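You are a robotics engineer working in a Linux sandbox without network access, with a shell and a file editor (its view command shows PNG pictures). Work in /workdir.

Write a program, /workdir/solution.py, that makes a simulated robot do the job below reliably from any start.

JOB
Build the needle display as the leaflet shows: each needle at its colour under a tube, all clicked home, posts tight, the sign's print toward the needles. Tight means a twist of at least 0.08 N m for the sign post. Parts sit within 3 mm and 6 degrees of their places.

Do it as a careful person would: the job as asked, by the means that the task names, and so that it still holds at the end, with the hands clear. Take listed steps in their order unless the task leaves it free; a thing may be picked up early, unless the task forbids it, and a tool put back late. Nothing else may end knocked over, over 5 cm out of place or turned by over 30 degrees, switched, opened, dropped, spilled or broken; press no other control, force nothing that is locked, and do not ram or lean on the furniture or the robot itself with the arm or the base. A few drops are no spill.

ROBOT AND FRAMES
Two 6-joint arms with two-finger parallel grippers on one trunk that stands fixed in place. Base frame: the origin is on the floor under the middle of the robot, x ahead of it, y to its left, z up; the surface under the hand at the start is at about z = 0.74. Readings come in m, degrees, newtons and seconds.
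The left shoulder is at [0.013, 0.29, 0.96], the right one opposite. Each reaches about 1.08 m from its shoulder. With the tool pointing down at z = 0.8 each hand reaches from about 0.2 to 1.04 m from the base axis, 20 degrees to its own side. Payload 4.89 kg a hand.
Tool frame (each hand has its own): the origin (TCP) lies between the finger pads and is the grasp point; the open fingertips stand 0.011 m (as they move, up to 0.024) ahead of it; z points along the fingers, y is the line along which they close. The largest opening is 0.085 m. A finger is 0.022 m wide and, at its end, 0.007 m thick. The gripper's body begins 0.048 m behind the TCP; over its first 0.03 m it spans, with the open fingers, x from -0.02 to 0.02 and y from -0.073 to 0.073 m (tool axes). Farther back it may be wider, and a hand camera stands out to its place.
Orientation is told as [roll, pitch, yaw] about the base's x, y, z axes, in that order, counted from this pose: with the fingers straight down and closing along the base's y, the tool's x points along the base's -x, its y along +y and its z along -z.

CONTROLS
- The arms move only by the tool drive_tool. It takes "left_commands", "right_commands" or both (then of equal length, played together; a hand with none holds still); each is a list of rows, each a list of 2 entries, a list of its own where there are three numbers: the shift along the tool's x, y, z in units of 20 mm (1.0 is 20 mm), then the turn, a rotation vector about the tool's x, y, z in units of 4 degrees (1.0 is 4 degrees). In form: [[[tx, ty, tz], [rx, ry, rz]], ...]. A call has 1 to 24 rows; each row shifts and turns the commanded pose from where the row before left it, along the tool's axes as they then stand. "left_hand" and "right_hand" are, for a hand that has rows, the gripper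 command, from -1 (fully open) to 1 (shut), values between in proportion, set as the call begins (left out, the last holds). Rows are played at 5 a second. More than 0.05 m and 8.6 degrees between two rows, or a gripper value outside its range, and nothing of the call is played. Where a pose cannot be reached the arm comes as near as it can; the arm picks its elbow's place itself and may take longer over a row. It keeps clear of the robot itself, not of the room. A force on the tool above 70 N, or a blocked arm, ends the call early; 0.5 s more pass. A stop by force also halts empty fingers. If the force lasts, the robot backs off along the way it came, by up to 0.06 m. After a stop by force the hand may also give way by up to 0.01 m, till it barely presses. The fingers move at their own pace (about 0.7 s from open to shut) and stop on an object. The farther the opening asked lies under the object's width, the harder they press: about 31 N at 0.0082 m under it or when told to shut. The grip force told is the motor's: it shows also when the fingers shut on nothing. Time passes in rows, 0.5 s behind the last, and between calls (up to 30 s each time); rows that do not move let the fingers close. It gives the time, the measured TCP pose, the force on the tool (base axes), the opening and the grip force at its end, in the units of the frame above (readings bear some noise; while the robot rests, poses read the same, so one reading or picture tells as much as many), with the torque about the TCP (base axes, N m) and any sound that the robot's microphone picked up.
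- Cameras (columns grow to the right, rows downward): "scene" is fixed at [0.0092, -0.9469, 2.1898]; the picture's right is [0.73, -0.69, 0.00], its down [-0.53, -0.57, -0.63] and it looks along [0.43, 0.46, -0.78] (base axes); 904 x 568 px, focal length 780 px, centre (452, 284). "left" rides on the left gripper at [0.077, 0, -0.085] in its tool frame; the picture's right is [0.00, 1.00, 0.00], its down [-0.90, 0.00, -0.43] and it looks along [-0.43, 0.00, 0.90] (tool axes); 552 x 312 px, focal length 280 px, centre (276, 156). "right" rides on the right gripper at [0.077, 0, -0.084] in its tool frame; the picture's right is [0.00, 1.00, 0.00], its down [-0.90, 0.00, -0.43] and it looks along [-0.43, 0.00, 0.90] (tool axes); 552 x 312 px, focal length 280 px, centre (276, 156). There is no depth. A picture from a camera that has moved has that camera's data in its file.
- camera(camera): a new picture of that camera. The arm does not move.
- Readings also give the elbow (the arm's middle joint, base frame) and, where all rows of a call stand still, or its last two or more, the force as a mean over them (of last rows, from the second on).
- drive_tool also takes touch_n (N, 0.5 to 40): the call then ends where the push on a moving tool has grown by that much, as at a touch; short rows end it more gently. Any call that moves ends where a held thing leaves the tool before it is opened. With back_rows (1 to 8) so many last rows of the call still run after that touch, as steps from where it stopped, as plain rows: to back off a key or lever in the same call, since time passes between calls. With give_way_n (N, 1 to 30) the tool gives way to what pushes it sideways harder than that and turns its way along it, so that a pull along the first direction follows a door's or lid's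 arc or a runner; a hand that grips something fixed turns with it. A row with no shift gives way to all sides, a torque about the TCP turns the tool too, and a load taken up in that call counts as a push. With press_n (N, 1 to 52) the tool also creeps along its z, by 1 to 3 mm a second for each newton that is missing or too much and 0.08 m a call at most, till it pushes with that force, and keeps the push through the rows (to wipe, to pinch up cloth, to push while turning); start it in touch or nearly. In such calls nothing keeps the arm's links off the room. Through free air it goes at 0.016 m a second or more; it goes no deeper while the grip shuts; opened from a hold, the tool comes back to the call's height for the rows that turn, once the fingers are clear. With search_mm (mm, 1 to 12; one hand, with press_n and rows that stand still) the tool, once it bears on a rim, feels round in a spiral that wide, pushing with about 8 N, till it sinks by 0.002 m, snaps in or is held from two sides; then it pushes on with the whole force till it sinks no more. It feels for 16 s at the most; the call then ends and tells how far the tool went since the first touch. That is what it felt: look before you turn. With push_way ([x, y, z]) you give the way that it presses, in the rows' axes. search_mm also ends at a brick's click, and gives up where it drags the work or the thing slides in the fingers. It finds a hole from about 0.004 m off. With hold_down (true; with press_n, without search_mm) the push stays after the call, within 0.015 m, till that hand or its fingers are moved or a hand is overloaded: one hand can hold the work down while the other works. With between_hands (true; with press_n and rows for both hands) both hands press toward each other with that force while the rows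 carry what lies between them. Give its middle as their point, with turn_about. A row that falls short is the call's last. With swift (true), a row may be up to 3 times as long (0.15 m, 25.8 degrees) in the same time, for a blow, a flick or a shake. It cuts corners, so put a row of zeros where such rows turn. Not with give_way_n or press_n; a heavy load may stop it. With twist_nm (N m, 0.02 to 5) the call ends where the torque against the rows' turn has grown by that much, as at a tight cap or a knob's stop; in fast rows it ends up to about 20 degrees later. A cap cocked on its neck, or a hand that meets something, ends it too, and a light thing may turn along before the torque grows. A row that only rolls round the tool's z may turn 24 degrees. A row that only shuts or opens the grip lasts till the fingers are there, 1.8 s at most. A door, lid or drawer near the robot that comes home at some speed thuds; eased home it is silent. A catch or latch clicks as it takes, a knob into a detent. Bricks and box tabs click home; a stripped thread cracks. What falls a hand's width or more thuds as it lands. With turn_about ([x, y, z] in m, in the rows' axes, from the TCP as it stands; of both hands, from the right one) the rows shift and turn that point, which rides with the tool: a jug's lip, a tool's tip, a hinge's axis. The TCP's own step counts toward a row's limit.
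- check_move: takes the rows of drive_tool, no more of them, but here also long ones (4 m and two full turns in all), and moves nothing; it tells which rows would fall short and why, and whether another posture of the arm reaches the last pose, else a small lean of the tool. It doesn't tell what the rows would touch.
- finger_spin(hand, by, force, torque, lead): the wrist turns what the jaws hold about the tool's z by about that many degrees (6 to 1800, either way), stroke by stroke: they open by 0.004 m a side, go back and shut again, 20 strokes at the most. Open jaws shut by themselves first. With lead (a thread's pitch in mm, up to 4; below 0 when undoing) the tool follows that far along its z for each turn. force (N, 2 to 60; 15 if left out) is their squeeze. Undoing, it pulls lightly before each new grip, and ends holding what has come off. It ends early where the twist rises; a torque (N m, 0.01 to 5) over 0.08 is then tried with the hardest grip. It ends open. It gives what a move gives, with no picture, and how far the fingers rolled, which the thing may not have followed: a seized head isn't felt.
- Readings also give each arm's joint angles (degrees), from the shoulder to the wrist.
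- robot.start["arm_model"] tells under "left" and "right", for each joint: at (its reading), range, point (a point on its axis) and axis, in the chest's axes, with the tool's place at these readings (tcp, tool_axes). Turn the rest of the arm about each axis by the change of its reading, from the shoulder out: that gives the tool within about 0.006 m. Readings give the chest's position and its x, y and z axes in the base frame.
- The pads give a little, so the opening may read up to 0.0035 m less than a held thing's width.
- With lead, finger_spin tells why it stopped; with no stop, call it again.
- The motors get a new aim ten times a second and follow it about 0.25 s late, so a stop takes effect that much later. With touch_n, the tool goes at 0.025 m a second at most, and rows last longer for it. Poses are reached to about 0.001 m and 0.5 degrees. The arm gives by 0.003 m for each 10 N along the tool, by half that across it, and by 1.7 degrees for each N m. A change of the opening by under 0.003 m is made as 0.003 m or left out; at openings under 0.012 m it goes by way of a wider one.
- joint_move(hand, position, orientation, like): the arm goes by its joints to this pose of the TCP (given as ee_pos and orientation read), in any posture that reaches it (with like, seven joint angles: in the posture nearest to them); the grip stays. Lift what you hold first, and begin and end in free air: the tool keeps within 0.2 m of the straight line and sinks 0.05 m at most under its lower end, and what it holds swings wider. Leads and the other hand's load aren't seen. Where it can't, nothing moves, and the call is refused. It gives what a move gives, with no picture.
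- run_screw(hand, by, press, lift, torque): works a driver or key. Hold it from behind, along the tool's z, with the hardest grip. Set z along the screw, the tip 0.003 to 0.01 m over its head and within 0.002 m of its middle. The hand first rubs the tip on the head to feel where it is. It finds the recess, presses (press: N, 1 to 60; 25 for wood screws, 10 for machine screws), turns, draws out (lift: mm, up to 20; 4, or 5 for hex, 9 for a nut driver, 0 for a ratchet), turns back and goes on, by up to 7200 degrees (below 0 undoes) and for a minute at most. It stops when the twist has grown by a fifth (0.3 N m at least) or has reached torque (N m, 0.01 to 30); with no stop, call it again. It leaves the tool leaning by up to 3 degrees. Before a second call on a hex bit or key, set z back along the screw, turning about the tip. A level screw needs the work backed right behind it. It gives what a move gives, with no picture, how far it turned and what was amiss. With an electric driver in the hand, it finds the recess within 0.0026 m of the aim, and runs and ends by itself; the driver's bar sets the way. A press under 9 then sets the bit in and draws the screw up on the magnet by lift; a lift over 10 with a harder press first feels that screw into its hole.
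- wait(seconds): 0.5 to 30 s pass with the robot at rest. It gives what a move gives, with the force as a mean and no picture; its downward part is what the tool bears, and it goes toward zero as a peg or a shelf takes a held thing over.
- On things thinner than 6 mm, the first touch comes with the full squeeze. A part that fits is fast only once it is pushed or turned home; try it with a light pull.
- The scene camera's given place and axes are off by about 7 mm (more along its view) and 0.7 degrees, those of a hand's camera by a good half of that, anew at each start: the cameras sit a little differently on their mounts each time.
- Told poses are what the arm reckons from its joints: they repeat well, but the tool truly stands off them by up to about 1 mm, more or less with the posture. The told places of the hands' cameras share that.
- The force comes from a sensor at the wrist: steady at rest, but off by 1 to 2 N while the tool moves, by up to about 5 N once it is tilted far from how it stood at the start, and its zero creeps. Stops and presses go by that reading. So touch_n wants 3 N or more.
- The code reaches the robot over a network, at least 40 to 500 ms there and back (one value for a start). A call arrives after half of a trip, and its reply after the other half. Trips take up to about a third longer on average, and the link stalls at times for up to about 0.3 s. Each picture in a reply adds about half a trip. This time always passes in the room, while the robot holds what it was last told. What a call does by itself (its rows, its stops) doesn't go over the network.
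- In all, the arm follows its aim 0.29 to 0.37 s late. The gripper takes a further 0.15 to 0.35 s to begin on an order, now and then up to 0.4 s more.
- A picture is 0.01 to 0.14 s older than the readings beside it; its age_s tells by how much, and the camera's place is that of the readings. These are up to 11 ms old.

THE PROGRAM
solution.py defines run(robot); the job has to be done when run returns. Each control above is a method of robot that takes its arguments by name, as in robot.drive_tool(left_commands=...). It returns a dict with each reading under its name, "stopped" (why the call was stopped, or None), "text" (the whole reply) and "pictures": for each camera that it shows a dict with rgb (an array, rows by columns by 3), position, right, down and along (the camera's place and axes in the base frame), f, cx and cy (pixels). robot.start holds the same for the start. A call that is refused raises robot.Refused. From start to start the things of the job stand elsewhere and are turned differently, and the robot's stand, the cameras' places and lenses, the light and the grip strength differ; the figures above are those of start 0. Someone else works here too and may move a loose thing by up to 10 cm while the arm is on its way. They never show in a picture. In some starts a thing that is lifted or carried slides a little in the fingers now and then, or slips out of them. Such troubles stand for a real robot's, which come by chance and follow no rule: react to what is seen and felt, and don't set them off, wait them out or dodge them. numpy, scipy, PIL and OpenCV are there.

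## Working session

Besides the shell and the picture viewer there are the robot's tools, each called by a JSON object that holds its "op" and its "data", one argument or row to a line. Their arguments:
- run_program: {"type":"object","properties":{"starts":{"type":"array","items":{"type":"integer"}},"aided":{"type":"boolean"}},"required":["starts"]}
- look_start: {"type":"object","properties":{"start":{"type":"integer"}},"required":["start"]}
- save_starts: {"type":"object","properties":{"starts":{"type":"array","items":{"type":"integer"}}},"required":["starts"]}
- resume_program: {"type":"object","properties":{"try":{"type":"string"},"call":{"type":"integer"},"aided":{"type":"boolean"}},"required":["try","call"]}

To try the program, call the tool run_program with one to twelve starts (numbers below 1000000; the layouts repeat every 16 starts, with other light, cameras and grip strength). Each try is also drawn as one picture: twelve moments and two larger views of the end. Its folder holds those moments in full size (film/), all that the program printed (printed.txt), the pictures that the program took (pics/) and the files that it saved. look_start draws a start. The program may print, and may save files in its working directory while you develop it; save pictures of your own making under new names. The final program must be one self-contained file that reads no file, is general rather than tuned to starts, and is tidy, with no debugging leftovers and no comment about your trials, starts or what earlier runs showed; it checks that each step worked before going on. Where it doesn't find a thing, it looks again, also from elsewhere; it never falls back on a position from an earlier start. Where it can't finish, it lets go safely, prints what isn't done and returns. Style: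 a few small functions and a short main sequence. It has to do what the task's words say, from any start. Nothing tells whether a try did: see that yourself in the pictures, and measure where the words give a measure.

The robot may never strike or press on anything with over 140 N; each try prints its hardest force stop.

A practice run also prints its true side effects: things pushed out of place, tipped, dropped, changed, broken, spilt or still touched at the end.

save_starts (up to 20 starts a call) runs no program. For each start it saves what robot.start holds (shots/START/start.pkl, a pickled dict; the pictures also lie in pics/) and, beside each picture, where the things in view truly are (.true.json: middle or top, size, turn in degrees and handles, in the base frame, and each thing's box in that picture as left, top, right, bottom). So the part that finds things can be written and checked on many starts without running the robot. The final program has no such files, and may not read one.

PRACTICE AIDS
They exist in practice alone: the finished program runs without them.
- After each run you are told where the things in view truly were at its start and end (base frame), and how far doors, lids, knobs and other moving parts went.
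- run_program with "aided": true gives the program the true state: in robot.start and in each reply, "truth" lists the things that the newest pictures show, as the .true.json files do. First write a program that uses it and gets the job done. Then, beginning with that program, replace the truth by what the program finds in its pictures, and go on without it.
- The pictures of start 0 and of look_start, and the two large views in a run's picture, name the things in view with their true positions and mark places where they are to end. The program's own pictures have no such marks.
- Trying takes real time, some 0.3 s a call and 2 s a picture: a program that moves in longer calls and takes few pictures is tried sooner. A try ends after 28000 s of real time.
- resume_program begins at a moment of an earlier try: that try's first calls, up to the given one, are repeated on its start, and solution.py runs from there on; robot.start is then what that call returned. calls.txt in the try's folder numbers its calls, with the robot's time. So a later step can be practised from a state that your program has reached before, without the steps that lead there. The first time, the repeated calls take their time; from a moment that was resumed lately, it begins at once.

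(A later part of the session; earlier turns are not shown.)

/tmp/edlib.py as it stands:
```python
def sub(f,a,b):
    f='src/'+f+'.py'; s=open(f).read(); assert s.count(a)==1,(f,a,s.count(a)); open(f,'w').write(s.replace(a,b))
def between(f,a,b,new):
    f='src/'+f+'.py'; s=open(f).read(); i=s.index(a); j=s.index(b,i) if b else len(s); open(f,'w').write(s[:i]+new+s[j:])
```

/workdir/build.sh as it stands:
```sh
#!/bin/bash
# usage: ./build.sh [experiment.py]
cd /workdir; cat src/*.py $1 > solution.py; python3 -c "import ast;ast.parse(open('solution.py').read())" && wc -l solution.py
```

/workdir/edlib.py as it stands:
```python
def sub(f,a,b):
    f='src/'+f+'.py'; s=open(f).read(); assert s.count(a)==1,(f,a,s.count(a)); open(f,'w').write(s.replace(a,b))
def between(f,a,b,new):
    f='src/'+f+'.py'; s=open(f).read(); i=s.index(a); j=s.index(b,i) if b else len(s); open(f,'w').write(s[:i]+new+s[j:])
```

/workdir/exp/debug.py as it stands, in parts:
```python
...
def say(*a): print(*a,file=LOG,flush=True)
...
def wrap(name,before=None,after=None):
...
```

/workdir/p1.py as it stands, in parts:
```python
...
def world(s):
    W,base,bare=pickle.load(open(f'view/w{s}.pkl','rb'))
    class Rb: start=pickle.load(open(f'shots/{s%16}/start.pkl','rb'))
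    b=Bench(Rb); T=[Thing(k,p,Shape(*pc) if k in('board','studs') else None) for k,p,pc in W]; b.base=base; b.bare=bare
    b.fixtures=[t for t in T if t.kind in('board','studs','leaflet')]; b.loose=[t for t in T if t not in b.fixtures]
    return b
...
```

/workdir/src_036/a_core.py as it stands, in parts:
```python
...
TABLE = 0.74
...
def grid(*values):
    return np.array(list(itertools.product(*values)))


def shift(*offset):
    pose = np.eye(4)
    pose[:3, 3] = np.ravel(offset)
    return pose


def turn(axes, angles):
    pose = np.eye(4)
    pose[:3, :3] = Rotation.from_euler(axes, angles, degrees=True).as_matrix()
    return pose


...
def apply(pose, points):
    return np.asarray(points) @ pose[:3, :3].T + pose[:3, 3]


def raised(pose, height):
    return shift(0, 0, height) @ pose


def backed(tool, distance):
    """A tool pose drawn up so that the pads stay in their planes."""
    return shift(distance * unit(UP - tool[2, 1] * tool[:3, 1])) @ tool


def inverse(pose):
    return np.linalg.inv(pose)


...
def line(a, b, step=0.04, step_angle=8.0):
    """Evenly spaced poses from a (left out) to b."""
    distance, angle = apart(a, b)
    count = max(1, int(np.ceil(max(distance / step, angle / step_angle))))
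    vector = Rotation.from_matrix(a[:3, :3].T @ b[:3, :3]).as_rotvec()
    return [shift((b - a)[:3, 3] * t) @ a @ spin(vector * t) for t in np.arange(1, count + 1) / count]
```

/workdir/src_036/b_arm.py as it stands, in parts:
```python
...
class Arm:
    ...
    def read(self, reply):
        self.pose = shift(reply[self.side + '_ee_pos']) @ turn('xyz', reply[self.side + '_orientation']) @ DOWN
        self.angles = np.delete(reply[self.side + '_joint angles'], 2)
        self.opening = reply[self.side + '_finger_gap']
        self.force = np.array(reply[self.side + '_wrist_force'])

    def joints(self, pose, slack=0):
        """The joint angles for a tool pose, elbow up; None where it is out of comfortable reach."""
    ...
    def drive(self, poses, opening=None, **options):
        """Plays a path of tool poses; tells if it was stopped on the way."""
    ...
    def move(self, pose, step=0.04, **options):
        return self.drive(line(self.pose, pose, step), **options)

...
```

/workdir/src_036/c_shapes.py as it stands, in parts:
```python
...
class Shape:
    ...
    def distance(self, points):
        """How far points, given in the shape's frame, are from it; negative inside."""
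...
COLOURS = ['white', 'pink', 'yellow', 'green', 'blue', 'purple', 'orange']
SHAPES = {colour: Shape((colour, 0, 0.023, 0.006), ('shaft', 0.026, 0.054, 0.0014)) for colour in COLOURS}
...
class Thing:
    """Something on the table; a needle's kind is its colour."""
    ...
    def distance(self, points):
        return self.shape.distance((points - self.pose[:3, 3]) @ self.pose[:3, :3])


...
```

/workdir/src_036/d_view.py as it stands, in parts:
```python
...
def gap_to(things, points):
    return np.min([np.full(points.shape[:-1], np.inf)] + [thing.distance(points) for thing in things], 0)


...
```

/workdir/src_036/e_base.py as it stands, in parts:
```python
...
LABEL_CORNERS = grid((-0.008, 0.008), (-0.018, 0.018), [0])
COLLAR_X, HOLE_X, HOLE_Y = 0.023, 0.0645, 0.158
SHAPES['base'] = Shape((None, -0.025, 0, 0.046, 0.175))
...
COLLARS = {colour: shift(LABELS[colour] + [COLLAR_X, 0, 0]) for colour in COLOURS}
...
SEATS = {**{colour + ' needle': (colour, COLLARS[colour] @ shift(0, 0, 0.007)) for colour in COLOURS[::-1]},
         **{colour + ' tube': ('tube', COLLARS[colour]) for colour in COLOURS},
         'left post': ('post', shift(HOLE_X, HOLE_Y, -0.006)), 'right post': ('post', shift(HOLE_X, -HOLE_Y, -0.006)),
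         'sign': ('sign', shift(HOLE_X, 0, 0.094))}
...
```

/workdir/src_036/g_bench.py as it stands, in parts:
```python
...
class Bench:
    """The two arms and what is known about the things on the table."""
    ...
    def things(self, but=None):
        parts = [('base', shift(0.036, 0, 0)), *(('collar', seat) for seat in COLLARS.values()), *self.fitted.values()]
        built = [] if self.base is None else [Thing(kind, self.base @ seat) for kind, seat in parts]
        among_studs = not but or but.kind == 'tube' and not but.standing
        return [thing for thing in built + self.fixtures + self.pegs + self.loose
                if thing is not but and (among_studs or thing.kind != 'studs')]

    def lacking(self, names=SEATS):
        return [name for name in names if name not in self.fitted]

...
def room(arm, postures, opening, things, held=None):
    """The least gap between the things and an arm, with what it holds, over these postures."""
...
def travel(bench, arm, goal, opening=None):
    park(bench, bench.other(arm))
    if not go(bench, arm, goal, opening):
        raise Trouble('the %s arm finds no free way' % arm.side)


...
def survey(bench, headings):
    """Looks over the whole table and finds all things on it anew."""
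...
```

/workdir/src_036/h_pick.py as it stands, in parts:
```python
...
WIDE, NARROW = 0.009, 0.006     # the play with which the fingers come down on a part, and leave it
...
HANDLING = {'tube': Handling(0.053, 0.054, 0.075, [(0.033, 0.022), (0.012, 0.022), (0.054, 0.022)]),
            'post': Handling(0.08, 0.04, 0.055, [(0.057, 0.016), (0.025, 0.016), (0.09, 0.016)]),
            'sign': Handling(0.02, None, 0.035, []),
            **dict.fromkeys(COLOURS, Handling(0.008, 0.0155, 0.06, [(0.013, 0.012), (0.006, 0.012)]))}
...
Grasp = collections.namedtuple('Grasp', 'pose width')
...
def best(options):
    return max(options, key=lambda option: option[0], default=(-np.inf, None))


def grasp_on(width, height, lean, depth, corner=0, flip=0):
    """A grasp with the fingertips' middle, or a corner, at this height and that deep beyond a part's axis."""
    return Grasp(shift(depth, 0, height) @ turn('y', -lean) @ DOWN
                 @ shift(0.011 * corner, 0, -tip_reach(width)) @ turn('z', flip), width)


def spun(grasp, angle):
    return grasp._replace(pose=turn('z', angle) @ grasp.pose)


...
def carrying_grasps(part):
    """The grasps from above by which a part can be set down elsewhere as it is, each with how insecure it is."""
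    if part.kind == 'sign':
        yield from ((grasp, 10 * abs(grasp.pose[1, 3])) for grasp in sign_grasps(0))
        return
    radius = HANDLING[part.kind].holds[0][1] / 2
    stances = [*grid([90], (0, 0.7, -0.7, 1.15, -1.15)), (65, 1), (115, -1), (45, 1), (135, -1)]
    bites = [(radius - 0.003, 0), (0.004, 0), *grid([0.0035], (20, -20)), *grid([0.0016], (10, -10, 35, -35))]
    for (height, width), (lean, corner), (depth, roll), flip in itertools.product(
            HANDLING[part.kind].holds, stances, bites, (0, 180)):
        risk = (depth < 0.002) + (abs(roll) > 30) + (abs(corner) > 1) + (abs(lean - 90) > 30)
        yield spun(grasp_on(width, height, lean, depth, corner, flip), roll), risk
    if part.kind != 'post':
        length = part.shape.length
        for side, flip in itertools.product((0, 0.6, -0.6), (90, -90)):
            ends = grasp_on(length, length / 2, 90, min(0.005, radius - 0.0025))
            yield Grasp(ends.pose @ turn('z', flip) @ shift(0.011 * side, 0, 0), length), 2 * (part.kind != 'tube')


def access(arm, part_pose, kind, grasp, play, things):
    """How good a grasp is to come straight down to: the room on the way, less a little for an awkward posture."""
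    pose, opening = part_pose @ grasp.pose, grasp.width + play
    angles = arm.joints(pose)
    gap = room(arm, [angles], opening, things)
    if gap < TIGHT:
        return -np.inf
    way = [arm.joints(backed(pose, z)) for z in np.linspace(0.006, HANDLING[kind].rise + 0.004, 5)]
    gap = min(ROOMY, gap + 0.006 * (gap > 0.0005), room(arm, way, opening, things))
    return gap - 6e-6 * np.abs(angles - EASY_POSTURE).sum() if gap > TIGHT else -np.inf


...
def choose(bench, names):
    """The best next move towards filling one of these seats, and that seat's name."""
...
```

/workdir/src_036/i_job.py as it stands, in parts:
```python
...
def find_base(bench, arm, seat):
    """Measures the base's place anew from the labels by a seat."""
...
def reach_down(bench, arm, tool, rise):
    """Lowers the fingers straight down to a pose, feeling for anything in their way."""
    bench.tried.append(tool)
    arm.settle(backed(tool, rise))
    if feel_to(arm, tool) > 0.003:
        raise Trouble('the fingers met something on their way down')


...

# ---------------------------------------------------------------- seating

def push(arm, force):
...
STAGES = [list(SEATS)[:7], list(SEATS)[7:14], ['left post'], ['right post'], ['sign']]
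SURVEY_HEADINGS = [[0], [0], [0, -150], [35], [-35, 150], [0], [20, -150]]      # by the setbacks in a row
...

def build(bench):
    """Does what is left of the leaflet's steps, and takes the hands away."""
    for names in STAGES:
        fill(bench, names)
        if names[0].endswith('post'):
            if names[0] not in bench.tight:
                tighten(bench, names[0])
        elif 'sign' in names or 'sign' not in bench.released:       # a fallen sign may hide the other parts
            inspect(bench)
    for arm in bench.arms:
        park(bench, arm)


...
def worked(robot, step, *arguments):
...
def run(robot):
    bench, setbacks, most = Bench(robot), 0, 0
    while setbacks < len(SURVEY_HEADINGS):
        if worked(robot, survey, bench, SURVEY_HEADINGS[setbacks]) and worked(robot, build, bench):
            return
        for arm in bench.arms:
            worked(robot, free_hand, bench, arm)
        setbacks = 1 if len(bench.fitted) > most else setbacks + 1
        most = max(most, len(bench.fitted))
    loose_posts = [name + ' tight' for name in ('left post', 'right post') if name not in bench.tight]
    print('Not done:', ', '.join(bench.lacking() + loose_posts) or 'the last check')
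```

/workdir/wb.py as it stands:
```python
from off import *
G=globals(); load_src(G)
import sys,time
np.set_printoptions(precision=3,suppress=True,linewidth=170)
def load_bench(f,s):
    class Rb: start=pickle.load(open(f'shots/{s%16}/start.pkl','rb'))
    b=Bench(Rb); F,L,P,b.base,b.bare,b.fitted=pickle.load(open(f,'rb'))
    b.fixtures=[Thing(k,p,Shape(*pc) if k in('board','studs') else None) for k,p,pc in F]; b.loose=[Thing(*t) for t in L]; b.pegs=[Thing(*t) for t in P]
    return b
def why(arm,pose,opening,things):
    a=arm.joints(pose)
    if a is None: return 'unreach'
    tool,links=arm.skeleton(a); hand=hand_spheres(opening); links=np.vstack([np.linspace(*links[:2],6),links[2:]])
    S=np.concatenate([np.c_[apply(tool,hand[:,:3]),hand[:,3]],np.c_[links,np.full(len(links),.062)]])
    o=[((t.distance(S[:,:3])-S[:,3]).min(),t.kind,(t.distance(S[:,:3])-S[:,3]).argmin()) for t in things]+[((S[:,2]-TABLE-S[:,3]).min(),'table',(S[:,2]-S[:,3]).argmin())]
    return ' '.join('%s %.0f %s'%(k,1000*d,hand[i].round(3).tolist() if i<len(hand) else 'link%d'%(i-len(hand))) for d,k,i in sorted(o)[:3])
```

```bash
cd /workdir && ls view/w*.pkl | tr '\n' ' '; cat > p4.py <<'E'
"""planner coverage for parts that lie against a wall"""
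from p1 import *
import collections
def case(s,kind,what,rng):
    b=world(s); names={'tube':STAGES[0]+STAGES[1][:3],'post':STAGES[0]+STAGES[1],'sign':list(SEATS)[:-1]}.get(kind,STAGES[0][:3])
    for n in names:
        b.fitted[n]=SEATS[n]; L=[t for t in b.loose if t.kind==SEATS[n][0]]
        if L: b.loose.remove(L[0])
    b.loose=[t for t in b.loose if t.kind!=kind]
    ob=b.things()[0] if what=='base' else rng.choice([t for t in b.fixtures if t.kind=='board'])
    _,_,_,hx,hy=ob.shape.pieces[0]; sh=SHAPES[kind]
    for _ in range(200):
        w=rng.choice(4,p=np.array([hy,hx,hy,hx])/(2*hx+2*hy)); d,l=(hx,hy) if w%2==0 else (hy,hx)
        F=ob.pose@turn('z',90*w); F[2,3]=TABLE
        yaw=90+rng.choice([0,180])+rng.normal()*rng.choice([2,12])
        stance=shift(-sh.length/2,0,sh.radius)@turn('y',90)
        if kind=='sign': yaw-=90; yaw=yaw if abs(np.sin(np.radians(yaw)))<.1 else 0; stance=[np.eye(4),shift(-.017,0,.01)@turn('y',90)][rng.integers(2)]
        t=Thing(kind,F@shift(d+.1,rng.uniform(-l,l),0)@turn('z',yaw)@stance)
        gap=apply(inverse(F),t.outline)[:,0].min()-d; want=rng.choice([0,rng.uniform(0,.012)])
        t.pose=F@shift(want-gap,0,0)@inverse(F)@t.pose
        if gap_to([u for u in b.things() if u.kind!='studs'],t.outline).min()>-.0005: break
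    else: return None
    b.loose.append(t); return b,t,w,want
if __name__=='__main__':
  C=collections.Counter(); W=sorted(int(f[6:-4]) for f in glob.glob('view/w*.pkl') if f[6:-4].isdigit())
  for kind in sys.argv[3:]:
    for what in sys.argv[2].split(','):
        o=[]
        for i in range(int(sys.argv[1])):
            rng=np.random.default_rng(i); c=case(W[i%len(W)],kind,what,rng)
            if not c: continue
            b,t,w,want=c; name=[n for n in b.lacking() if SEATS[n][0]==kind][:1]
            try: p,_=choose(b,name); r=p.action.__name__[:2]+'%.0f'%(1000*p.merit)
            except Trouble: r='XX'
            C[kind,what,r[:2]]+=1; o.append('%d:%s/%.0f/%s'%(i,'FLNR'[w] if what=='base' else '',1000*want,r))
        print(kind,what,{k[2]:v for k,v in C.items() if k[:2]==(kind,what)},' '.join(o),flush=True)
E
export OMP_NUM_THREADS=1; (timeout 550 python3 p4.py 24 base,board pink sign > /tmp/a.txt 2>&1 &  timeout 550 python3 p4.py 24 base,board tube post > /tmp/b.txt 2>&1; wait); cat /tmp/a.txt /tmp/b.txt
```

```text
view/w0.pkl view/w17.pkl view/w18.pkl view/w20.pkl view/w24.pkl view/w25.pkl view/w26.pkl view/w27.pkl view/w29.pkl view/w30.pkl view/w31.pkl pink base {'la': 16, 'XX': 8} 0:N/10/la2 1:N/4/la-5 2:F/7/XX 3:F/0/XX 4:R/0/XX 5:N/0/la-5 6:N/0/XX 7:N/0/la-7 8:F/0/XX 9:N/9/la2 10:R/0/la-3 11:F/0/la-5 12:F/0/XX 13:N/1/la-7 14:N/0/la-7 15:N/7/la3 16:N/0/la-5 17:N/0/la-4 18:L/12/la-0 19:L/0/la4 20:F/0/XX 21:N/8/la0 22:F/0/XX 23:N/8/la3
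pink board {'la': 7, 'XX': 16, 'in': 1} 0:/0/la-3 1:/5/la0 2:/0/XX 3:/5/la4 4:/0/XX 5:/0/XX 6:/0/in7 7:/0/XX 8:/5/XX 9:/0/XX 10:/0/XX 11:/0/XX 12:/0/la-5 13:/0/XX 14:/7/la0 15:/0/XX 16:/0/la-7 17:/0/XX 18:/0/XX 19:/0/XX 20:/1/XX 21:/0/XX 22:/12/la1 23:/0/XX
sign base {'la': 11, 'ha': 9, 'XX': 4} 0:F/0/la2 1:N/5/ha6 2:F/0/la2 3:N/0/la3 4:L/0/ha7 5:N/10/la-6 6:N/6/XX 7:N/0/ha6 8:F/5/ha6 9:N/0/ha4 10:R/0/ha4 11:F/0/ha-1 12:F/0/la2 13:N/10/la3 14:N/7/la3 15:N/0/XX 16:N/0/ha6 17:F/0/XX 18:N/0/la3 19:N/0/ha6 20:F/1/la2 21:N/0/la3 22:F/12/la0 23:F/0/XX
sign board {'la': 5, 'ha': 3, 'XX': 6, 'in': 10} 0:/4/la3 1:/0/ha6 2:/0/XX 3:/0/la-3 4:/11/XX 5:/0/la4 6:/0/in7 7:/10/XX 8:/3/la4 9:/11/ha6 10:/4/XX 11:/11/in7 12:/3/in7 13:/11/XX 14:/0/ha6 15:/5/in7 16:/0/in7 17:/5/in7 18:/7/XX 19:/9/in7 20:/0/in6 21:/0/in7 22:/0/la3 23:/0/in7
tube base {'la': 17, 'XX': 6, 'in': 1} 0:N/10/la4 1:N/4/la5 2:F/7/XX 3:F/0/XX 4:R/0/la4 5:N/0/la1 6:N/0/la-4 7:N/0/la2 8:F/0/XX 9:N/9/la5 10:R/0/la4 11:F/0/la3 12:F/0/XX 13:N/1/la-4 14:N/0/la3 15:N/7/la4 16:N/0/la2 17:N/0/la2 18:L/12/la3 19:L/0/la4 20:F/0/XX 21:N/8/in4 22:F/0/XX 23:N/8/la-7
tube board {'la': 22, 'XX': 2} 0:/0/la4 1:/5/la4 2:/0/la3 3:/5/la4 4:/0/la3 5:/0/la1 6:/0/la3 7:/0/XX 8:/5/la2 9:/11/la4 10:/0/la4 11:/0/la3 12:/0/la4 13:/0/la2 14:/7/la4 15:/0/XX 16:/0/la4 17:/0/la4 18:/0/la2 19:/0/la5 20:/1/la4 21:/0/la4 22:/12/la4 23:/0/la4
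post base {'la': 10, 'XX': 13, 'in': 1} 0:N/10/la4 1:N/4/la-0 2:F/7/la-1 3:F/0/XX 4:R/0/la-0 5:N/0/XX 6:N/0/XX 7:N/0/XX 8:F/0/la-3 9:N/9/XX 10:R/0/la4 11:F/0/la4 12:F/0/XX 13:N/1/la-5 14:N/0/XX 15:N/7/in4 16:N/0/XX 17:N/0/XX 18:N/0/XX 19:L/0/la4 20:F/0/XX 21:N/8/la4 22:F/0/XX 23:N/8/XX
post board {'la': 18, 'XX': 5, 'in': 1} 0:/0/la4 1:/5/XX 2:/0/XX 3:/3/la4 4:/0/la4 5:/0/la4 6:/0/la2 7:/0/XX 8:/5/la3 9:/11/in6 10:/0/la0 11:/0/la4 12:/0/XX 13:/0/la3 14:/7/la-5 15:/0/XX 16:/0/la3 17:/0/la2 18:/0/la3 19:/0/la-7 20:/1/la-5 21:/0/la-1 22:/12/la2 23:/0/la-1
```

```bash
cd /workdir && cat > p5.py <<'E'
from p4 import *
W=sorted(int(f[6:-4]) for f in glob.glob('view/w*.pkl') if f[6:-4].isdigit())
kind,what=sys.argv[1:3]
for i in map(int,sys.argv[3:]):
    b,t,w,want=case(W[i%len(W)],kind,what,np.random.default_rng(i)); things=b.things(t); length=t.shape.length
    print(i,t.anchor,t.pose[:3,2],'gap',round(want*1000))
    R=[]
    for arm in b.arms:
      for roll,side,flip,depth in itertools.product((0,8,-8,15,-15,22,-22,30,-30),(0,.6,-.6,.85,-.85),(90,-90),(.0035,.002)):
        ends=grasp_on(length,length/2,90,depth); g=Grasp(turn('z',roll)@ends.pose@turn('z',flip)@shift(.011*side,0,0),length)
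        pose=t.pose@g.pose; R.append((room(arm,[arm.joints(pose)],length+WIDE,things),roll,side,depth,arm,pose))
    for r,roll,side,depth,arm,pose in sorted(R,key=lambda r:-r[0])[:2]: print('   %.1f'%(1000*r),roll,side,depth,arm.side,why(arm,pose,length+WIDE,things))
E
export OMP_NUM_THREADS=1; python3 p5.py pink board 2 4 5 7 8 9 10 11 13 15 17 18 19 20 21 23;  python3 p5.py pink base 2 3 4 6 8 12 20 22
```

```text
2 [ 0.92  -0.247  0.746] [-0.015 -1.     0.   ] gap 0
   -1.0 22 -0.85 0.002 right board -1 [-0.004, 0.032, 0.016, 0.0] post 2 [-0.043, 0.0, -0.095, 0.024] tube 3 [0.011, 0.032, -0.005, 0.0]
   -1.7 30 -0.85 0.0035 right tube -2 [0.081, 0.0, -0.1, 0.024] board -1 [-0.004, 0.032, 0.016, 0.0] tube 1 [0.011, 0.032, -0.005, 0.0]
4 [ 1.002 -0.355  0.746] [-0.744 -0.668  0.   ] gap 0
   -12.1 8 -0.85 0.002 right post -12 [0.0, 0.0, -0.11, 0.044] post -2 [0.081, 0.0, -0.1, 0.024] table 6 [0.011, -0.032, 0.016, 0.0]
   -12.2 8 -0.85 0.0035 right post -12 [0.0, 0.0, -0.11, 0.044] post -2 [0.081, 0.0, -0.1, 0.024] table 4 [0.011, 0.032, 0.016, 0.0]
5 [ 0.95  -0.228  0.746] [ 0.456 -0.89   0.   ] gap 0
   -8.6 0 0 0.002 right post -9 [0.0, 0.0, -0.11, 0.044] board -4 [-0.011, -0.032, 0.016, 0.0] table 6 [-0.011, 0.032, 0.016, 0.0]
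   -8.6 0 0 0.002 right post -9 [0.0, 0.0, -0.11, 0.044] board -4 [0.011, 0.032, 0.016, 0.0] table 6 [-0.011, 0.032, 0.016, 0.0]
7 [ 1.041 -0.311  0.746] [ 0.333 -0.943  0.   ] gap 0
   -16.0 30 -0.85 0.0035 right post -16 [0.007, -0.054, -0.048, 0.012] post -12 [0.0, 0.0, -0.11, 0.044] board -10 [-0.004, -0.038, 0.003, 0.007]
   -16.1 30 0.85 0.0035 right post -16 [-0.043, 0.0, -0.095, 0.024] post -16 [-0.007, 0.054, -0.048, 0.012] board -10 [0.004, 0.038, 0.003, 0.007]
8 [ 0.963 -0.29   0.746] [-0.23   0.973  0.   ] gap 5
   0.8 0 -0.6 0.002 right post 1 [0.05, 0.0, -0.11, 0.02] board 1 [0.011, -0.045, 0.01, 0.0] table 6 [-0.011, 0.032, 0.016, 0.0]
   0.3 0 -0.6 0.0035 right post 0 [0.05, 0.0, -0.11, 0.02] board 1 [0.011, -0.045, 0.01, 0.0] table 5 [-0.011, 0.032, 0.016, 0.0]
9 [ 0.816 -0.281  0.746] [ 0.02 -1.    0.  ] gap 0
   -3.2 -15 0 0.002 right tube -3 [-0.011, 0.032, 0.006, 0.0] board -3 [0.011, 0.032, 0.016, 0.0] tube -3 [0.011, 0.045, 0.01, 0.0]
   -3.8 -30 0.6 0.002 right tube -4 [0.011, 0.042, 0.013, 0.0] board -1 [0.004, 0.032, 0.016, 0.0] tube -0 [-0.011, 0.032, 0.0, 0.0]
10 [ 0.95  -0.291  0.746] [0.397 0.918 0.   ] gap 0
   -2.0 -22 0.85 0.002 right board -2 [-0.011, 0.038, 0.016, 0.0] table -2 [0.011, 0.032, 0.016, 0.0] post 16 [-0.011, 0.035, 0.016, 0.0]
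   -2.0 -22 -0.85 0.002 right board -2 [0.011, -0.038, 0.016, 0.0] table -2 [-0.011, 0.032, 0.016, 0.0] post 4 [0.081, 0.0, -0.1, 0.024]
11 [ 0.698 -0.336  0.746] [ 0.256 -0.967  0.   ] gap 0
   -3.1 30 0.85 0.002 right board -3 [-0.004, 0.032, 0.016, 0.0] tube 3 [-0.011, -0.045, -0.001, 0.0] table 5 [-0.011, 0.032, 0.016, 0.0]
   -3.1 30 -0.85 0.002 right board -3 [0.004, -0.032, 0.016, 0.0] tube 3 [0.011, 0.045, -0.001, 0.0] table 5 [0.011, 0.032, 0.016, 0.0]
13 [ 0.984 -0.283  0.746] [ 0.199 -0.98   0.   ] gap 0
   -10.1 8 0.85 0.002 right post -10 [0.0, 0.0, -0.11, 0.044] board -0 [-0.011, -0.045, 0.01, 0.0] table 6 [-0.011, 0.032, 0.016, 0.0]
   -10.1 8 -0.85 0.002 right post -10 [0.0, 0.0, -0.11, 0.044] board -0 [0.011, 0.045, 0.01, 0.0] table 6 [0.011, 0.032, 0.016, 0.0]
15 [ 0.98  -0.27   0.746] [ 0.327 -0.945  0.   ] gap 0
   -13.7 30 0.85 0.002 right post -14 [-0.004, -0.038, -0.039, 0.007] post -12 [0.0, 0.025, -0.072, 0.024] board -8 [0.004, 0.038, 0.003, 0.007]
   -13.7 30 -0.85 0.002 right post -14 [0.004, 0.038, -0.039, 0.007] post -12 [0.0, -0.025, -0.072, 0.024] board -8 [-0.004, 0.038, 0.003, 0.007]
17 [ 0.899 -0.367  0.746] [0.478 0.878 0.   ] gap 0
   0.6 -30 0.85 0.002 right board 1 [0.004, 0.032, 0.016, 0.0] post 4 [0.081, 0.0, -0.1, 0.024] table 5 [-0.011, 0.032, 0.016, 0.0]
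   0.6 -30 -0.85 0.002 right board 1 [-0.004, -0.032, 0.016, 0.0] table 5 [0.011, 0.032, 0.016, 0.0] post 11 [-0.043, 0.0, -0.095, 0.024]
18 [ 1.025 -0.272  0.746] [-0.408  0.913  0.   ] gap 0
   -12.9 -30 0.85 0.002 right post -13 [0.0, -0.025, -0.072, 0.024] board -8 [0.004, -0.038, 0.003, 0.007] table -4 [0.011, 0.032, 0.016, 0.0]
   -12.9 -30 -0.85 0.002 right post -13 [0.0, 0.025, -0.072, 0.024] board -8 [-0.004, 0.038, 0.003, 0.007] table -4 [-0.011, 0.032, 0.016, 0.0]
19 [0.9   0.324 0.746] [-0.175  0.985  0.   ] gap 0
   0.5 8 -0.85 0.002 left board 1 [0.011, 0.038, 0.016, 0.0] table 3 [-0.011, 0.032, 0.016, 0.0] white 19 [0.011, 0.035, 0.016, 0.0]
   0.3 8 -0.85 0.0035 left board 0 [0.011, 0.038, 0.016, 0.0] table 2 [-0.011, -0.032, 0.016, 0.0] white 19 [0.011, 0.032, 0.011, 0.0]
20 [ 0.971 -0.275  0.746] [ 0.576 -0.817  0.   ] gap 1
   1.8 8 -0.85 0.002 right post 2 [0.05, 0.0, -0.11, 0.02] board 3 [0.011, 0.038, 0.016, 0.0] table 3 [-0.011, 0.032, 0.016, 0.0]
   1.0 8 -0.85 0.0035 right post 1 [0.05, 0.0, -0.11, 0.02] table 2 [-0.011, 0.032, 0.016, 0.0] board 3 [0.011, 0.038, 0.016, 0.0]
21 [ 0.789 -0.46   0.746] [-0.998  0.061  0.   ] gap 0
   -7.9 -30 0 0.0035 right tube -8 [-0.004, -0.038, 0.003, 0.007] tube -7 [0.004, 0.038, -0.004, 0.007] board -2 [-0.011, 0.032, 0.016, 0.0]
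   -7.9 -30 0 0.0035 right tube -8 [0.004, 0.038, 0.003, 0.007] tube -7 [-0.004, -0.038, -0.004, 0.007] board -2 [0.011, 0.032, 0.016, 0.0]
23 [ 0.78  -0.328  0.746] [-0.987 -0.159  0.   ] gap 0
   -5.2 8 -0.85 0.0035 right tube -5 [-0.004, -0.038, -0.004, 0.007] tube -3 [0.011, 0.032, -0.005, 0.0] board 3 [0.011, -0.045, 0.01, 0.0]
   -5.2 8 0.85 0.0035 right tube -5 [0.004, 0.038, -0.004, 0.007] tube -3 [-0.011, -0.032, -0.005, 0.0] board 3 [-0.011, 0.045, 0.01, 0.0]
2 [ 0.958 -0.109  0.746] [0.015 1.    0.   ] gap 7
   5.7 -15 -0.85 0.002 right table 6 [0.011, 0.032, 0.016, 0.0] base 6 [0.011, -0.032, -0.005, 0.0] orange 9 [0.081, 0.0, -0.1, 0.024]
   4.2 -15 -0.85 0.0035 right table 4 [0.011, 0.032, 0.016, 0.0] base 6 [0.011, -0.032, -0.005, 0.0] orange 8 [0.081, 0.0, -0.1, 0.024]
3 [ 0.902 -0.036  0.746] [-0.015  1.     0.   ] gap 0
   1.1 -8 0.85 0.0035 right base 1 [-0.004, -0.038, -0.004, 0.007] table 4 [-0.011, 0.032, 0.016, 0.0] leaflet 28 [0.081, 0.0, -0.1, 0.024]
   1.1 -8 -0.85 0.0035 right base 1 [0.004, 0.038, -0.004, 0.007] table 4 [0.011, 0.032, 0.016, 0.0] blue 44 [0.007, -0.058, -0.075, 0.012]
4 [ 0.874 -0.235  0.746] [-0.94  -0.342  0.   ] gap 0
   -0.7 -15 -0.85 0.002 right base -1 [0.011, 0.045, 0.01, 0.0] table 1 [-0.011, 0.032, 0.016, 0.0] tube 1 [-0.011, -0.032, -0.011, 0.0]
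   -0.7 -15 0.85 0.002 right base -1 [-0.011, -0.045, 0.01, 0.0] table 1 [0.011, 0.032, 0.016, 0.0] tube 1 [0.011, 0.032, -0.011, 0.0]
6 [ 0.797 -0.072  0.746] [0.088 0.996 0.   ] gap 0
   0.5 -15 0.85 0.002 right base 0 [-0.011, 0.038, 0.016, 0.0] table 1 [0.011, 0.032, 0.016, 0.0] collar 27 [-0.011, 0.045, 0.005, 0.0]
   0.5 -15 -0.85 0.002 right base 0 [0.011, -0.038, 0.016, 0.0] table 1 [-0.011, 0.032, 0.016, 0.0] collar 27 [0.011, -0.045, 0.005, 0.0]
8 [0.906 0.084 0.746] [0.283 0.959 0.   ] gap 0
   -2.6 -8 -0.85 0.002 left base -3 [0.011, -0.045, 0.005, 0.0] table 6 [0.011, 0.032, 0.016, 0.0] collar 40 [0.007, -0.053, -0.039, 0.012]
   -3.1 -8 -0.85 0.0035 left base -3 [0.011, -0.045, -0.001, 0.0] table 4 [0.011, 0.032, 0.016, 0.0] collar 40 [0.007, -0.053, -0.039, 0.012]
12 [ 0.902 -0.046  0.746] [ 0.156 -0.988  0.   ] gap 0
   -0.8 8 -0.85 0.0035 right base -1 [0.011, 0.045, -0.001, 0.0] table 4 [0.011, 0.032, 0.016, 0.0] orange 5 [0.081, 0.0, -0.1, 0.024]
   -1.0 8 -0.85 0.002 right base -1 [0.011, 0.045, -0.001, 0.0] table 6 [0.011, 0.032, 0.016, 0.0] orange 6 [0.081, 0.0, -0.1, 0.024]
20 [ 0.901 -0.009  0.746] [-0.047  0.999  0.   ] gap 0
   -0.4 -8 0.85 0.0035 left base -0 [-0.004, -0.038, -0.004, 0.007] table 4 [-0.011, 0.032, 0.016, 0.0] leaflet 12 [0.081, 0.0, -0.1, 0.024]
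   -0.4 -8 -0.85 0.0035 left base -0 [0.004, 0.038, -0.004, 0.007] table 4 [0.011, -0.032, 0.016, 0.0] blue 31 [0.081, 0.0, -0.1, 0.024]
22 [ 0.901 -0.03   0.746] [-0.045 -0.999  0.   ] gap 0
   -0.3 8 0.85 0.0035 right base -0 [-0.004, 0.038, -0.004, 0.007] leaflet 0 [0.081, 0.0, -0.1, 0.024] table 4 [-0.011, -0.032, 0.016, 0.0]
   -0.3 8 -0.85 0.0035 right base -0 [0.004, -0.038, -0.004, 0.007] table 4 [0.011, 0.032, 0.016, 0.0] leaflet 32 [-0.043, 0.0, -0.095, 0.024]
```

```bash
cd /workdir && python3 - <<'E'
from edlib import *
between('h_pick',"    if part.kind != 'post':\n        length","\n\ndef access","""    length, edges = part.shape.length, [(0, 0), (0, 0.6), *grid((0, 8, 16, 22), [0.85])]
    for (roll, edge), side, flip in itertools.product(edges, (1, -1), (90, -90)) if part.kind != 'post' else []:
        ends = grasp_on(length, length / 2, 90, min(0.005, radius - 0.003)).pose @ shift(0, 0.011 * edge * side, 0)
        yield spun(Grasp(ends @ turn('z', flip), length), roll * side), 2 * (part.kind != 'tube') + (edge > 0.7)
""")
sub('i_job',"""# ---------------------------------------------------------------- seating
""",'''def pushes(bench, part):
    """Places on a wall of the base beside a part that lies against it, each with a pose for the shut fingers."""
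    half = SHAPES['base'].pieces[0][3:]
    for side in range(4):
        wall = bench.base @ shift(BASE_X, 0, -0.019) @ turn('z', 90 * side) @ shift(half[side % 2], 0, 0)
        x, y, _ = apply(inverse(wall), part.outline).T
        for aside, lean, flip in grid((y.min() - 0.025, y.max() + 0.025), (0, 10, 20, 30), (0, 180)):
            if abs(x.min()) < 0.015 and abs(aside) < half[1 - side % 2] - 0.01:
                yield wall @ shift(0, aside, 0), grasp_on(0, 0, lean, 0.004 + 0.02 * np.tan(np.radians(lean)), -1, flip)


def make_room(bench):
    """Pushes the base a little away from the next part, if that has rolled against it."""
    wanted = [SEATS[name][0] for name in bench.lacking()[:1]]
    merit, choice = best((access(arm, wall, 'tube', grasp, 0, bench.things()), (arm, wall, wall @ grasp.pose))
                         for part in bench.loose if part.rolls and part.kind in wanted
                         for wall, grasp in pushes(bench, part) for arm in bench.arms)
    if merit > 0:
        (arm, wall, tool), rise = choice, HANDLING['tube'].rise
        travel(bench, arm, backed(tool, rise), 0)
        reach_down(bench, arm, tool, rise)
        arm.move(shift(-0.03 * wall[:3, 0]) @ tool, 0.004, touch_n=25)
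        arm.drive([shift(0.008 * wall[:3, 0]) @ raised(arm.pose, z) for z in np.linspace(0, rise, 4)])
        find_base(bench, arm, np.eye(4))


# ---------------------------------------------------------------- seating
''')
sub('e_base',"COLLAR_X, HOLE_X, HOLE_Y = 0.023, 0.0645, 0.158","BASE_X, COLLAR_X, HOLE_X, HOLE_Y = 0.036, 0.023, 0.0645, 0.158")
sub('g_bench',"parts = [('base', shift(0.036, 0, 0)), *(('collar', seat) for seat in COLLARS.values()), *self.fitted.values()]","parts = [('base', shift(BASE_X, 0, 0)), *(('collar', seat) for seat in COLLARS.values()), *self.fitted.values()]")
sub('i_job','''def build(bench):
    """Does what is left of the leaflet's steps, and takes the hands away."""
''','''def build(bench, setbacks):
    """Looks round, does what is left of the leaflet's steps, and takes the hands away."""
    survey(bench, SURVEY_HEADINGS[setbacks])
    if setbacks > 2:
        make_room(bench)
''')
sub('i_job',"if worked(robot, survey, bench, SURVEY_HEADINGS[setbacks]) and worked(robot, build, bench):","if worked(robot, build, bench, setbacks):")
E
awk 'length > 120 {print FILENAME": "FNR": "length}' src/*.py
python3 - <<'E'
s=open('/workdir/p4.py').read()
s=s.replace("            except Trouble: r='XX'\n","            except Trouble: r='XX'\n            if what=='base' and kind!='sign': r+='P%.0f'%(1000*best((access(a,wl,'tube',g,0,b.things()),) for wl,g in pushes(b,t) for a in b.arms)[0])\n")
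open('/workdir/p4.py','w').write(s)
E
export OMP_NUM_THREADS=1; (timeout 550 python3 p4.py 24 base,board pink > /tmp/a.txt 2>&1 &  timeout 550 python3 p4.py 24 base tube post > /tmp/b.txt 2>&1; wait); cat /tmp/a.txt /tmp/b.txt
cat > t48.py <<'E'
from un import *
b=load_bench('b152_436.pkl',152); p,n=choose(b,['purple needle']); print(p.merit,p.action,p.arm.side,(p.part.pose@p.grasp.pose)[:3,2],why(p.arm,p.part.pose@p.grasp.pose,p.grasp.width+WIDE,b.things(p.part)))
for wl,g in pushes(b,p.part):
    for a in b.arms: print(a.side,wl[:3,3],(wl@g.pose)[:3,2],access(a,wl,'tube',g,0,b.things()),why(a,wl@g.pose,0,b.things()))
E
python3 t48.py
```

```text
pink base {'la': 21, 'XX': 3} 0:N/10/la2P5 1:N/4/la-4P5 2:F/7/la1P5 3:F/0/la-5P6 4:R/0/XXP5 5:N/0/la-3P6 6:N/0/la-7P5 7:N/0/la-5P6 8:F/0/XXP6 9:N/9/la2P5 10:R/0/la-2P5 11:F/0/la-3P6 12:F/0/la-8P6 13:N/1/la-5P5 14:N/0/la-5P5 15:N/7/la3P4 16:N/0/la-3P6 17:N/0/la-3P5 18:L/12/la-0P6 19:L/0/la4P6 20:F/0/XXP6 21:N/8/la2P5 22:F/0/la-7P6 23:N/8/la3P6
pink board {'la': 11, 'XX': 12, 'in': 1} 0:/0/la-3 1:/5/la1 2:/0/la-8 3:/5/la4 4:/0/XX 5:/0/XX 6:/0/in7 7:/0/XX 8:/5/XX 9:/0/XX 10:/0/XX 11:/0/XX 12:/0/la-3 13:/0/XX 14:/7/la2 15:/0/XX 16:/0/la-6 17:/0/la-9 18:/0/XX 19:/0/la-7 20:/1/la-9 21:/0/XX 22:/12/la2 23:/0/XX
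tube base {'la': 20, 'XX': 3, 'in': 1} 0:N/10/la4P3 1:N/4/la5P5 2:F/7/la3P5 3:F/0/XXP5 4:R/0/la4P5 5:N/0/la1P3 6:N/0/la-4P5 7:N/0/la2P4 8:F/0/XXP-inf 9:N/9/la5P5 10:R/0/la4P6 11:F/0/la4P6 12:F/0/la-2P5 13:N/1/la-4P4 14:N/0/la4P5 15:N/7/la4P3 16:N/0/la2P5 17:N/0/la2P5 18:L/12/la3P3 19:L/0/la4P3 20:F/0/la1P6 21:N/8/in4P3 22:F/0/XXP5 23:N/8/la-4P3
post base {'la': 10, 'XX': 13, 'in': 1} 0:N/10/la4P3 1:N/4/la-0P3 2:F/7/la-1P-inf 3:F/0/XXP3 4:R/0/la-0P-inf 5:N/0/XXP4 6:N/0/XXP3 7:N/0/XXP3 8:F/0/la-3P-1 9:N/9/XXP3 10:R/0/la4P-inf 11:F/0/la4P3 12:F/0/XXP-2 13:N/1/la-5P3 14:N/0/XXP3 15:N/7/in4P2 16:N/0/XXP3 17:N/0/XXP3 18:N/0/XXP3 19:L/0/la4P-inf 20:F/0/XXP-inf 21:N/8/la4P3 22:F/0/XXP3 23:N/8/XXP3
-0.00810868427550461 <function lay_down at 0x7f8b327ef560> left [ 0.368  0.068 -0.927] base -1 [0.004, 0.038, -0.004, 0.007] pink 4 [0.05, 0.0, -0.11, 0.02] table 5 [0.011, -0.032, 0.016, 0.0]
left [0.945 0.005 0.746] [ 0.  0. -1.] -inf unreach
right [0.945 0.005 0.746] [ 0.  0. -1.] -inf unreach
left [0.945 0.005 0.746] [ 0.  0. -1.] -inf unreach
right [0.945 0.005 0.746] [ 0.  0. -1.] -inf unreach
left [0.945 0.005 0.746] [ 0.174  0.001 -0.985] -inf unreach
right [0.945 0.005 0.746] [ 0.174  0.001 -0.985] -inf unreach
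left [0.945 0.005 0.746] [ 0.174  0.001 -0.985] -inf unreach
right [0.945 0.005 0.746] [ 0.174  0.001 -0.985] -inf unreach
left [0.945 0.005 0.746] [ 0.342  0.001 -0.94 ] -inf unreach
right [0.945 0.005 0.746] [ 0.342  0.001 -0.94 ] -inf unreach
left [0.945 0.005 0.746] [ 0.342  0.001 -0.94 ] -inf unreach
right [0.945 0.005 0.746] [ 0.342  0.001 -0.94 ] -inf unreach
left [0.945 0.005 0.746] [ 0.5    0.002 -0.866] 0.005722342897606755 yellow 1 [0.0, 0.0, -0.11, 0.044] base 4 [0.004, 0.007, -0.004, 0.007] table 6 [0.011, 0.0, 0.023, 0.0]
right [0.945 0.005 0.746] [ 0.5    0.002 -0.866] 0.005703637793609268 yellow 1 [0.0, 0.0, -0.11, 0.044] base 4 [0.004, 0.007, -0.004, 0.007] table 6 [0.011, 0.0, 0.023, 0.0]
left [0.945 0.005 0.746] [ 0.5    0.002 -0.866] -inf yellow -7 [-0.043, 0.0, -0.095, 0.024] base 4 [-0.004, -0.007, -0.004, 0.007] table 6 [-0.011, 0.0, 0.023, 0.0]
right [0.945 0.005 0.746] [ 0.5    0.002 -0.866] -inf yellow -7 [-0.043, 0.0, -0.095, 0.024] base 4 [-0.004, -0.007, -0.004, 0.007] table 6 [-0.011, 0.0, 0.023, 0.0]
left [0.945 0.11  0.746] [ 0.  0. -1.] -inf unreach
right [0.945 0.11  0.746] [ 0.  0. -1.] -inf unreach
left [0.945 0.11  0.746] [ 0.  0. -1.] -inf unreach
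right [0.945 0.11  0.746] [ 0.  0. -1.] -inf unreach
left [0.945 0.11  0.746] [ 0.174  0.001 -0.985] -inf base 4 [0.004, 0.007, 0.003, 0.007] table 6 [0.011, 0.0, 0.023, 0.0] purple 12 [0.004, -0.014, 0.017, 0.0]
right [0.945 0.11  0.746] [ 0.174  0.001 -0.985] -inf unreach
left [0.945 0.11  0.746] [ 0.174  0.001 -0.985] -inf base 4 [-0.004, 0.007, 0.003, 0.007] table 6 [-0.011, 0.0, 0.023, 0.0] purple 12 [-0.004, 0.014, 0.017, 0.0]
right [0.945 0.11  0.746] [ 0.174  0.001 -0.985] -inf unreach
left [0.945 0.11  0.746] [ 0.342  0.001 -0.94 ] 0.005386001301206808 base 4 [0.011, 0.0, 0.001, 0.0] table 6 [0.011, 0.0, 0.023, 0.0] purple 12 [0.011, -0.014, 0.017, 0.0]
right [0.945 0.11  0.746] [ 0.342  0.001 -0.94 ] -inf unreach
left [0.945 0.11  0.746] [ 0.342  0.001 -0.94 ] 0.004443716282370537 base 4 [-0.011, 0.0, 0.001, 0.0] table 6 [-0.011, 0.0, 0.023, 0.0] purple 12 [-0.011, 0.014, 0.017, 0.0]
right [0.945 0.11  0.746] [ 0.342  0.001 -0.94 ] -inf unreach
left [0.945 0.11  0.746] [ 0.5    0.002 -0.866] 0.006183721789773726 base 4 [0.004, 0.007, -0.004, 0.007] table 6 [0.011, 0.0, 0.023, 0.0] white 10 [0.0, 0.0, -0.11, 0.044]
right [0.945 0.11  0.746] [ 0.5    0.002 -0.866] -inf unreach
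left [0.945 0.11  0.746] [ 0.5    0.002 -0.866] 0.0052368063749042145 base 4 [-0.004, 0.007, -0.004, 0.007] table 6 [-0.011, 0.0, 0.023, 0.0] white 10 [0.0, 0.0, -0.11, 0.044]
right [0.945 0.11  0.746] [ 0.5    0.002 -0.866] -inf unreach
```

```bash
cd /workdir && python3 - <<'E'
from edlib import *
between('i_job',"def pushes(","# ---------------------------------------------------------------- seating",'''def pushes(block, part):
    """For a wall of a block that a part lies against: its normal, and poses of the shut fingers at it."""
    _, bottom, top, *half = block.shape.pieces[0]
    for side in range(4):
        wall = block.pose @ turn('z', 90 * side) @ shift(half[side % 2], 0, bottom + 0.005)
        x, y, _ = apply(inverse(wall), part.outline).T
        for aside, lean, flip in grid((y.min() - 0.025, y.max() + 0.025), (0, 10, 20, 30), (0, 180)):
            if abs(x.min()) < 0.015 > block.distance(part.outline).min() and abs(aside) < half[1 - side % 2] - 0.01:
                gap = 0.004 + (top - bottom - 0.005) * np.tan(np.radians(lean))
                yield wall[:3, 0], wall @ shift(0, aside, 0) @ grasp_on(0, 0, lean, gap, -1, flip).pose


def make_room(bench):
    """Pushes the base or a board a little away from the next part, if that lies against it; tells if it did."""
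    wanted, things, options = [SEATS[name][0] for name in bench.lacking()[:1]], bench.things(), []
    for part, block, arm in itertools.product(bench.loose, things, bench.arms):
        if part.kind in wanted and part.rolls and part.on_table and block.kind in ('base', 'board'):
            for normal, tool in pushes(block, part):
                way = [shift(-0.006 * normal) @ tool, *line(tool, raised(tool, 0.075), 0.015)]
                others = [thing for thing in things if thing is not block]
                options.append((room(arm, [arm.joints(pose) for pose in way], 0, others), arm, normal, tool))
    if best(options)[0] < 0.002:
        return False
    _, arm, normal, tool = best(options)
    travel(bench, arm, raised(tool, 0.075), 0)
    reach_down(bench, arm, tool, 0.075)
    arm.move(shift(-0.028 * normal) @ tool, 0.004, touch_n=20)
    arm.drive([shift(0.008 * normal) @ raised(arm.pose, z) for z in np.linspace(0, 0.16, 9)])
    return True


''')
sub('e_base',"BASE_X, COLLAR_X, HOLE_X, HOLE_Y = 0.036, 0.023, 0.0645, 0.158","COLLAR_X, HOLE_X, HOLE_Y = 0.023, 0.0645, 0.158")
sub('g_bench',"shift(BASE_X, 0, 0)","shift(0.036, 0, 0)")
sub('i_job','''    if setbacks > 2:
        make_room(bench)
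''','''    if setbacks > 2 and make_room(bench):
        survey(bench, SURVEY_HEADINGS[setbacks])
''')
E
awk 'length > 120 {print FILENAME": "FNR": "length}' src/*.py
cat > exp/e20.py <<'E'

# practice only: goes on from 039_start152 with six needles seated
_init2=Bench.__init__
def init2(self,robot):
    _init2(self,robot); self.fitted={c+' needle':SEATS[c+' needle'] for c in COLOURS if c!='purple'}; self.clicks=6
Bench.__init__=init2
SURVEY_HEADINGS[0]=[0,-150]
del STAGES[1:]
wrap('make_room',after=lambda r,m,b:say('  !! #%d make_room make_room_%s'%(STATE['n'],r)))
E
./build.sh "exp/debug.py exp/e20.py"; grep -n camera runs/039_start152/calls.txt | awk '$1>"3"' | sed -n 1,3p; sed -n 345,375p runs/039_start152/calls.txt | tr '\n' ';'
```

```text
1665 solution.py
5:5 11.7 s camera
7:7 14.8 s camera
9:9 17.7 s camera
345 723.5 s drive_tool;346 729.1 s drive_tool;347 732.2 s drive_tool;348 735.3 s drive_tool;349 735.4 s camera;350 738.4 s drive_tool;351 738.4 s camera;352 741.2 s drive_tool;353 741.3 s camera;354 743.7 s drive_tool;355 743.7 s camera;356 746.3 s drive_tool;357 746.4 s camera;358 749.0 s drive_tool;359 749.0 s camera;360 750.8 s drive_tool;361 750.9 s camera;362 753.5 s drive_tool;363 753.5 s camera;364 756.3 s drive_tool;365 756.4 s camera;366 758.1 s drive_tool;367 763.7 s drive_tool;368 766.8 s drive_tool;369 770.0 s drive_tool;370 770.1 s camera;371 773.1 s drive_tool;372 773.2 s camera;373 775.9 s drive_tool;374 776.0 s camera;375 778.4 s drive_tool;
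```

{"op": "resume_program", "data": {
  "try": "039_start152",
  "call": 346,
  "aided": true
}}

```text
start 152: the program ran to its end; ended at 1134 s after 196 calls; force stops 0; side effects: none; picture: runs/040_start152/film.png
truly, at the start (base frame, m): header sign middle [0.735, -0.01, 0.757], turned 92.0 degrees; white sample needle middle [0.935, 0.283, 0.779], turned -87.0 degrees; pink sample needle middle [0.88, 0.258, 0.779], turned -87.0 degrees; yellow sample needle middle [0.937, 0.238, 0.779], turned -87.0 degrees; green sample needle middle [0.876, 0.348, 0.779], turned -87.0 degrees; blue sample needle middle [0.882, 0.213, 0.779], turned -87.0 degrees; purple sample needle middle [0.878, 0.303, 0.779], turned -87.0 degrees; orange sample needle middle [0.933, 0.328, 0.779], turned -87.0 degrees; cover tube middle [0.737, -0.248, 0.752], turned -49.0 degrees; cover tube middle [0.691, -0.328, 0.752], turned -72.0 degrees; cover tube middle [0.701, -0.447, 0.752], turned 26.0 degrees; cover tube middle [0.746, -0.521, 0.752], turned -58.0 degrees; cover tube middle [0.83, -0.302, 0.764], turned -42.0 degrees; cover tube middle [0.856, -0.367, 0.789], turned -87.0 degrees; cover tube middle [0.87, -0.492, 0.752], turned -105.0 degrees; sign post middle [0.947, -0.275, 0.805], turned -68.0 degrees
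truly, at the end (base frame, m): header sign middle [0.735, -0.01, 0.757], turned 92.0 degrees; white sample needle middle [0.886, 0.076, 0.799], turned -104.0 degrees; pink sample needle middle [0.886, 0.034, 0.799], turned -103.0 degrees; yellow sample needle middle [0.886, -0.008, 0.799], turned -120.0 degrees; green sample needle middle [0.886, -0.05, 0.799], turned -117.0 degrees; blue sample needle middle [0.886, -0.092, 0.799], turned -52.0 degrees; purple sample needle middle [0.886, -0.134, 0.799], turned -119.0 degrees; orange sample needle middle [0.886, -0.176, 0.799], turned -112.0 degrees; cover tube middle [0.737, -0.248, 0.752], turned -49.0 degrees; cover tube middle [0.691, -0.328, 0.752], turned -72.0 degrees; cover tube middle [0.701, -0.447, 0.752], turned 26.0 degrees; cover tube middle [0.746, -0.521, 0.752], turned -58.0 degrees; cover tube middle [0.83, -0.302, 0.764], turned -42.0 degrees; cover tube middle [0.856, -0.367, 0.789], turned -87.0 degrees; cover tube middle [0.87, -0.492, 0.752], turned -105.0 degrees; sign post middle [0.947, -0.275, 0.805], turned -68.0 degrees
Setback: the fingers did not get hold of a part.
cpu 69 rss 501
```

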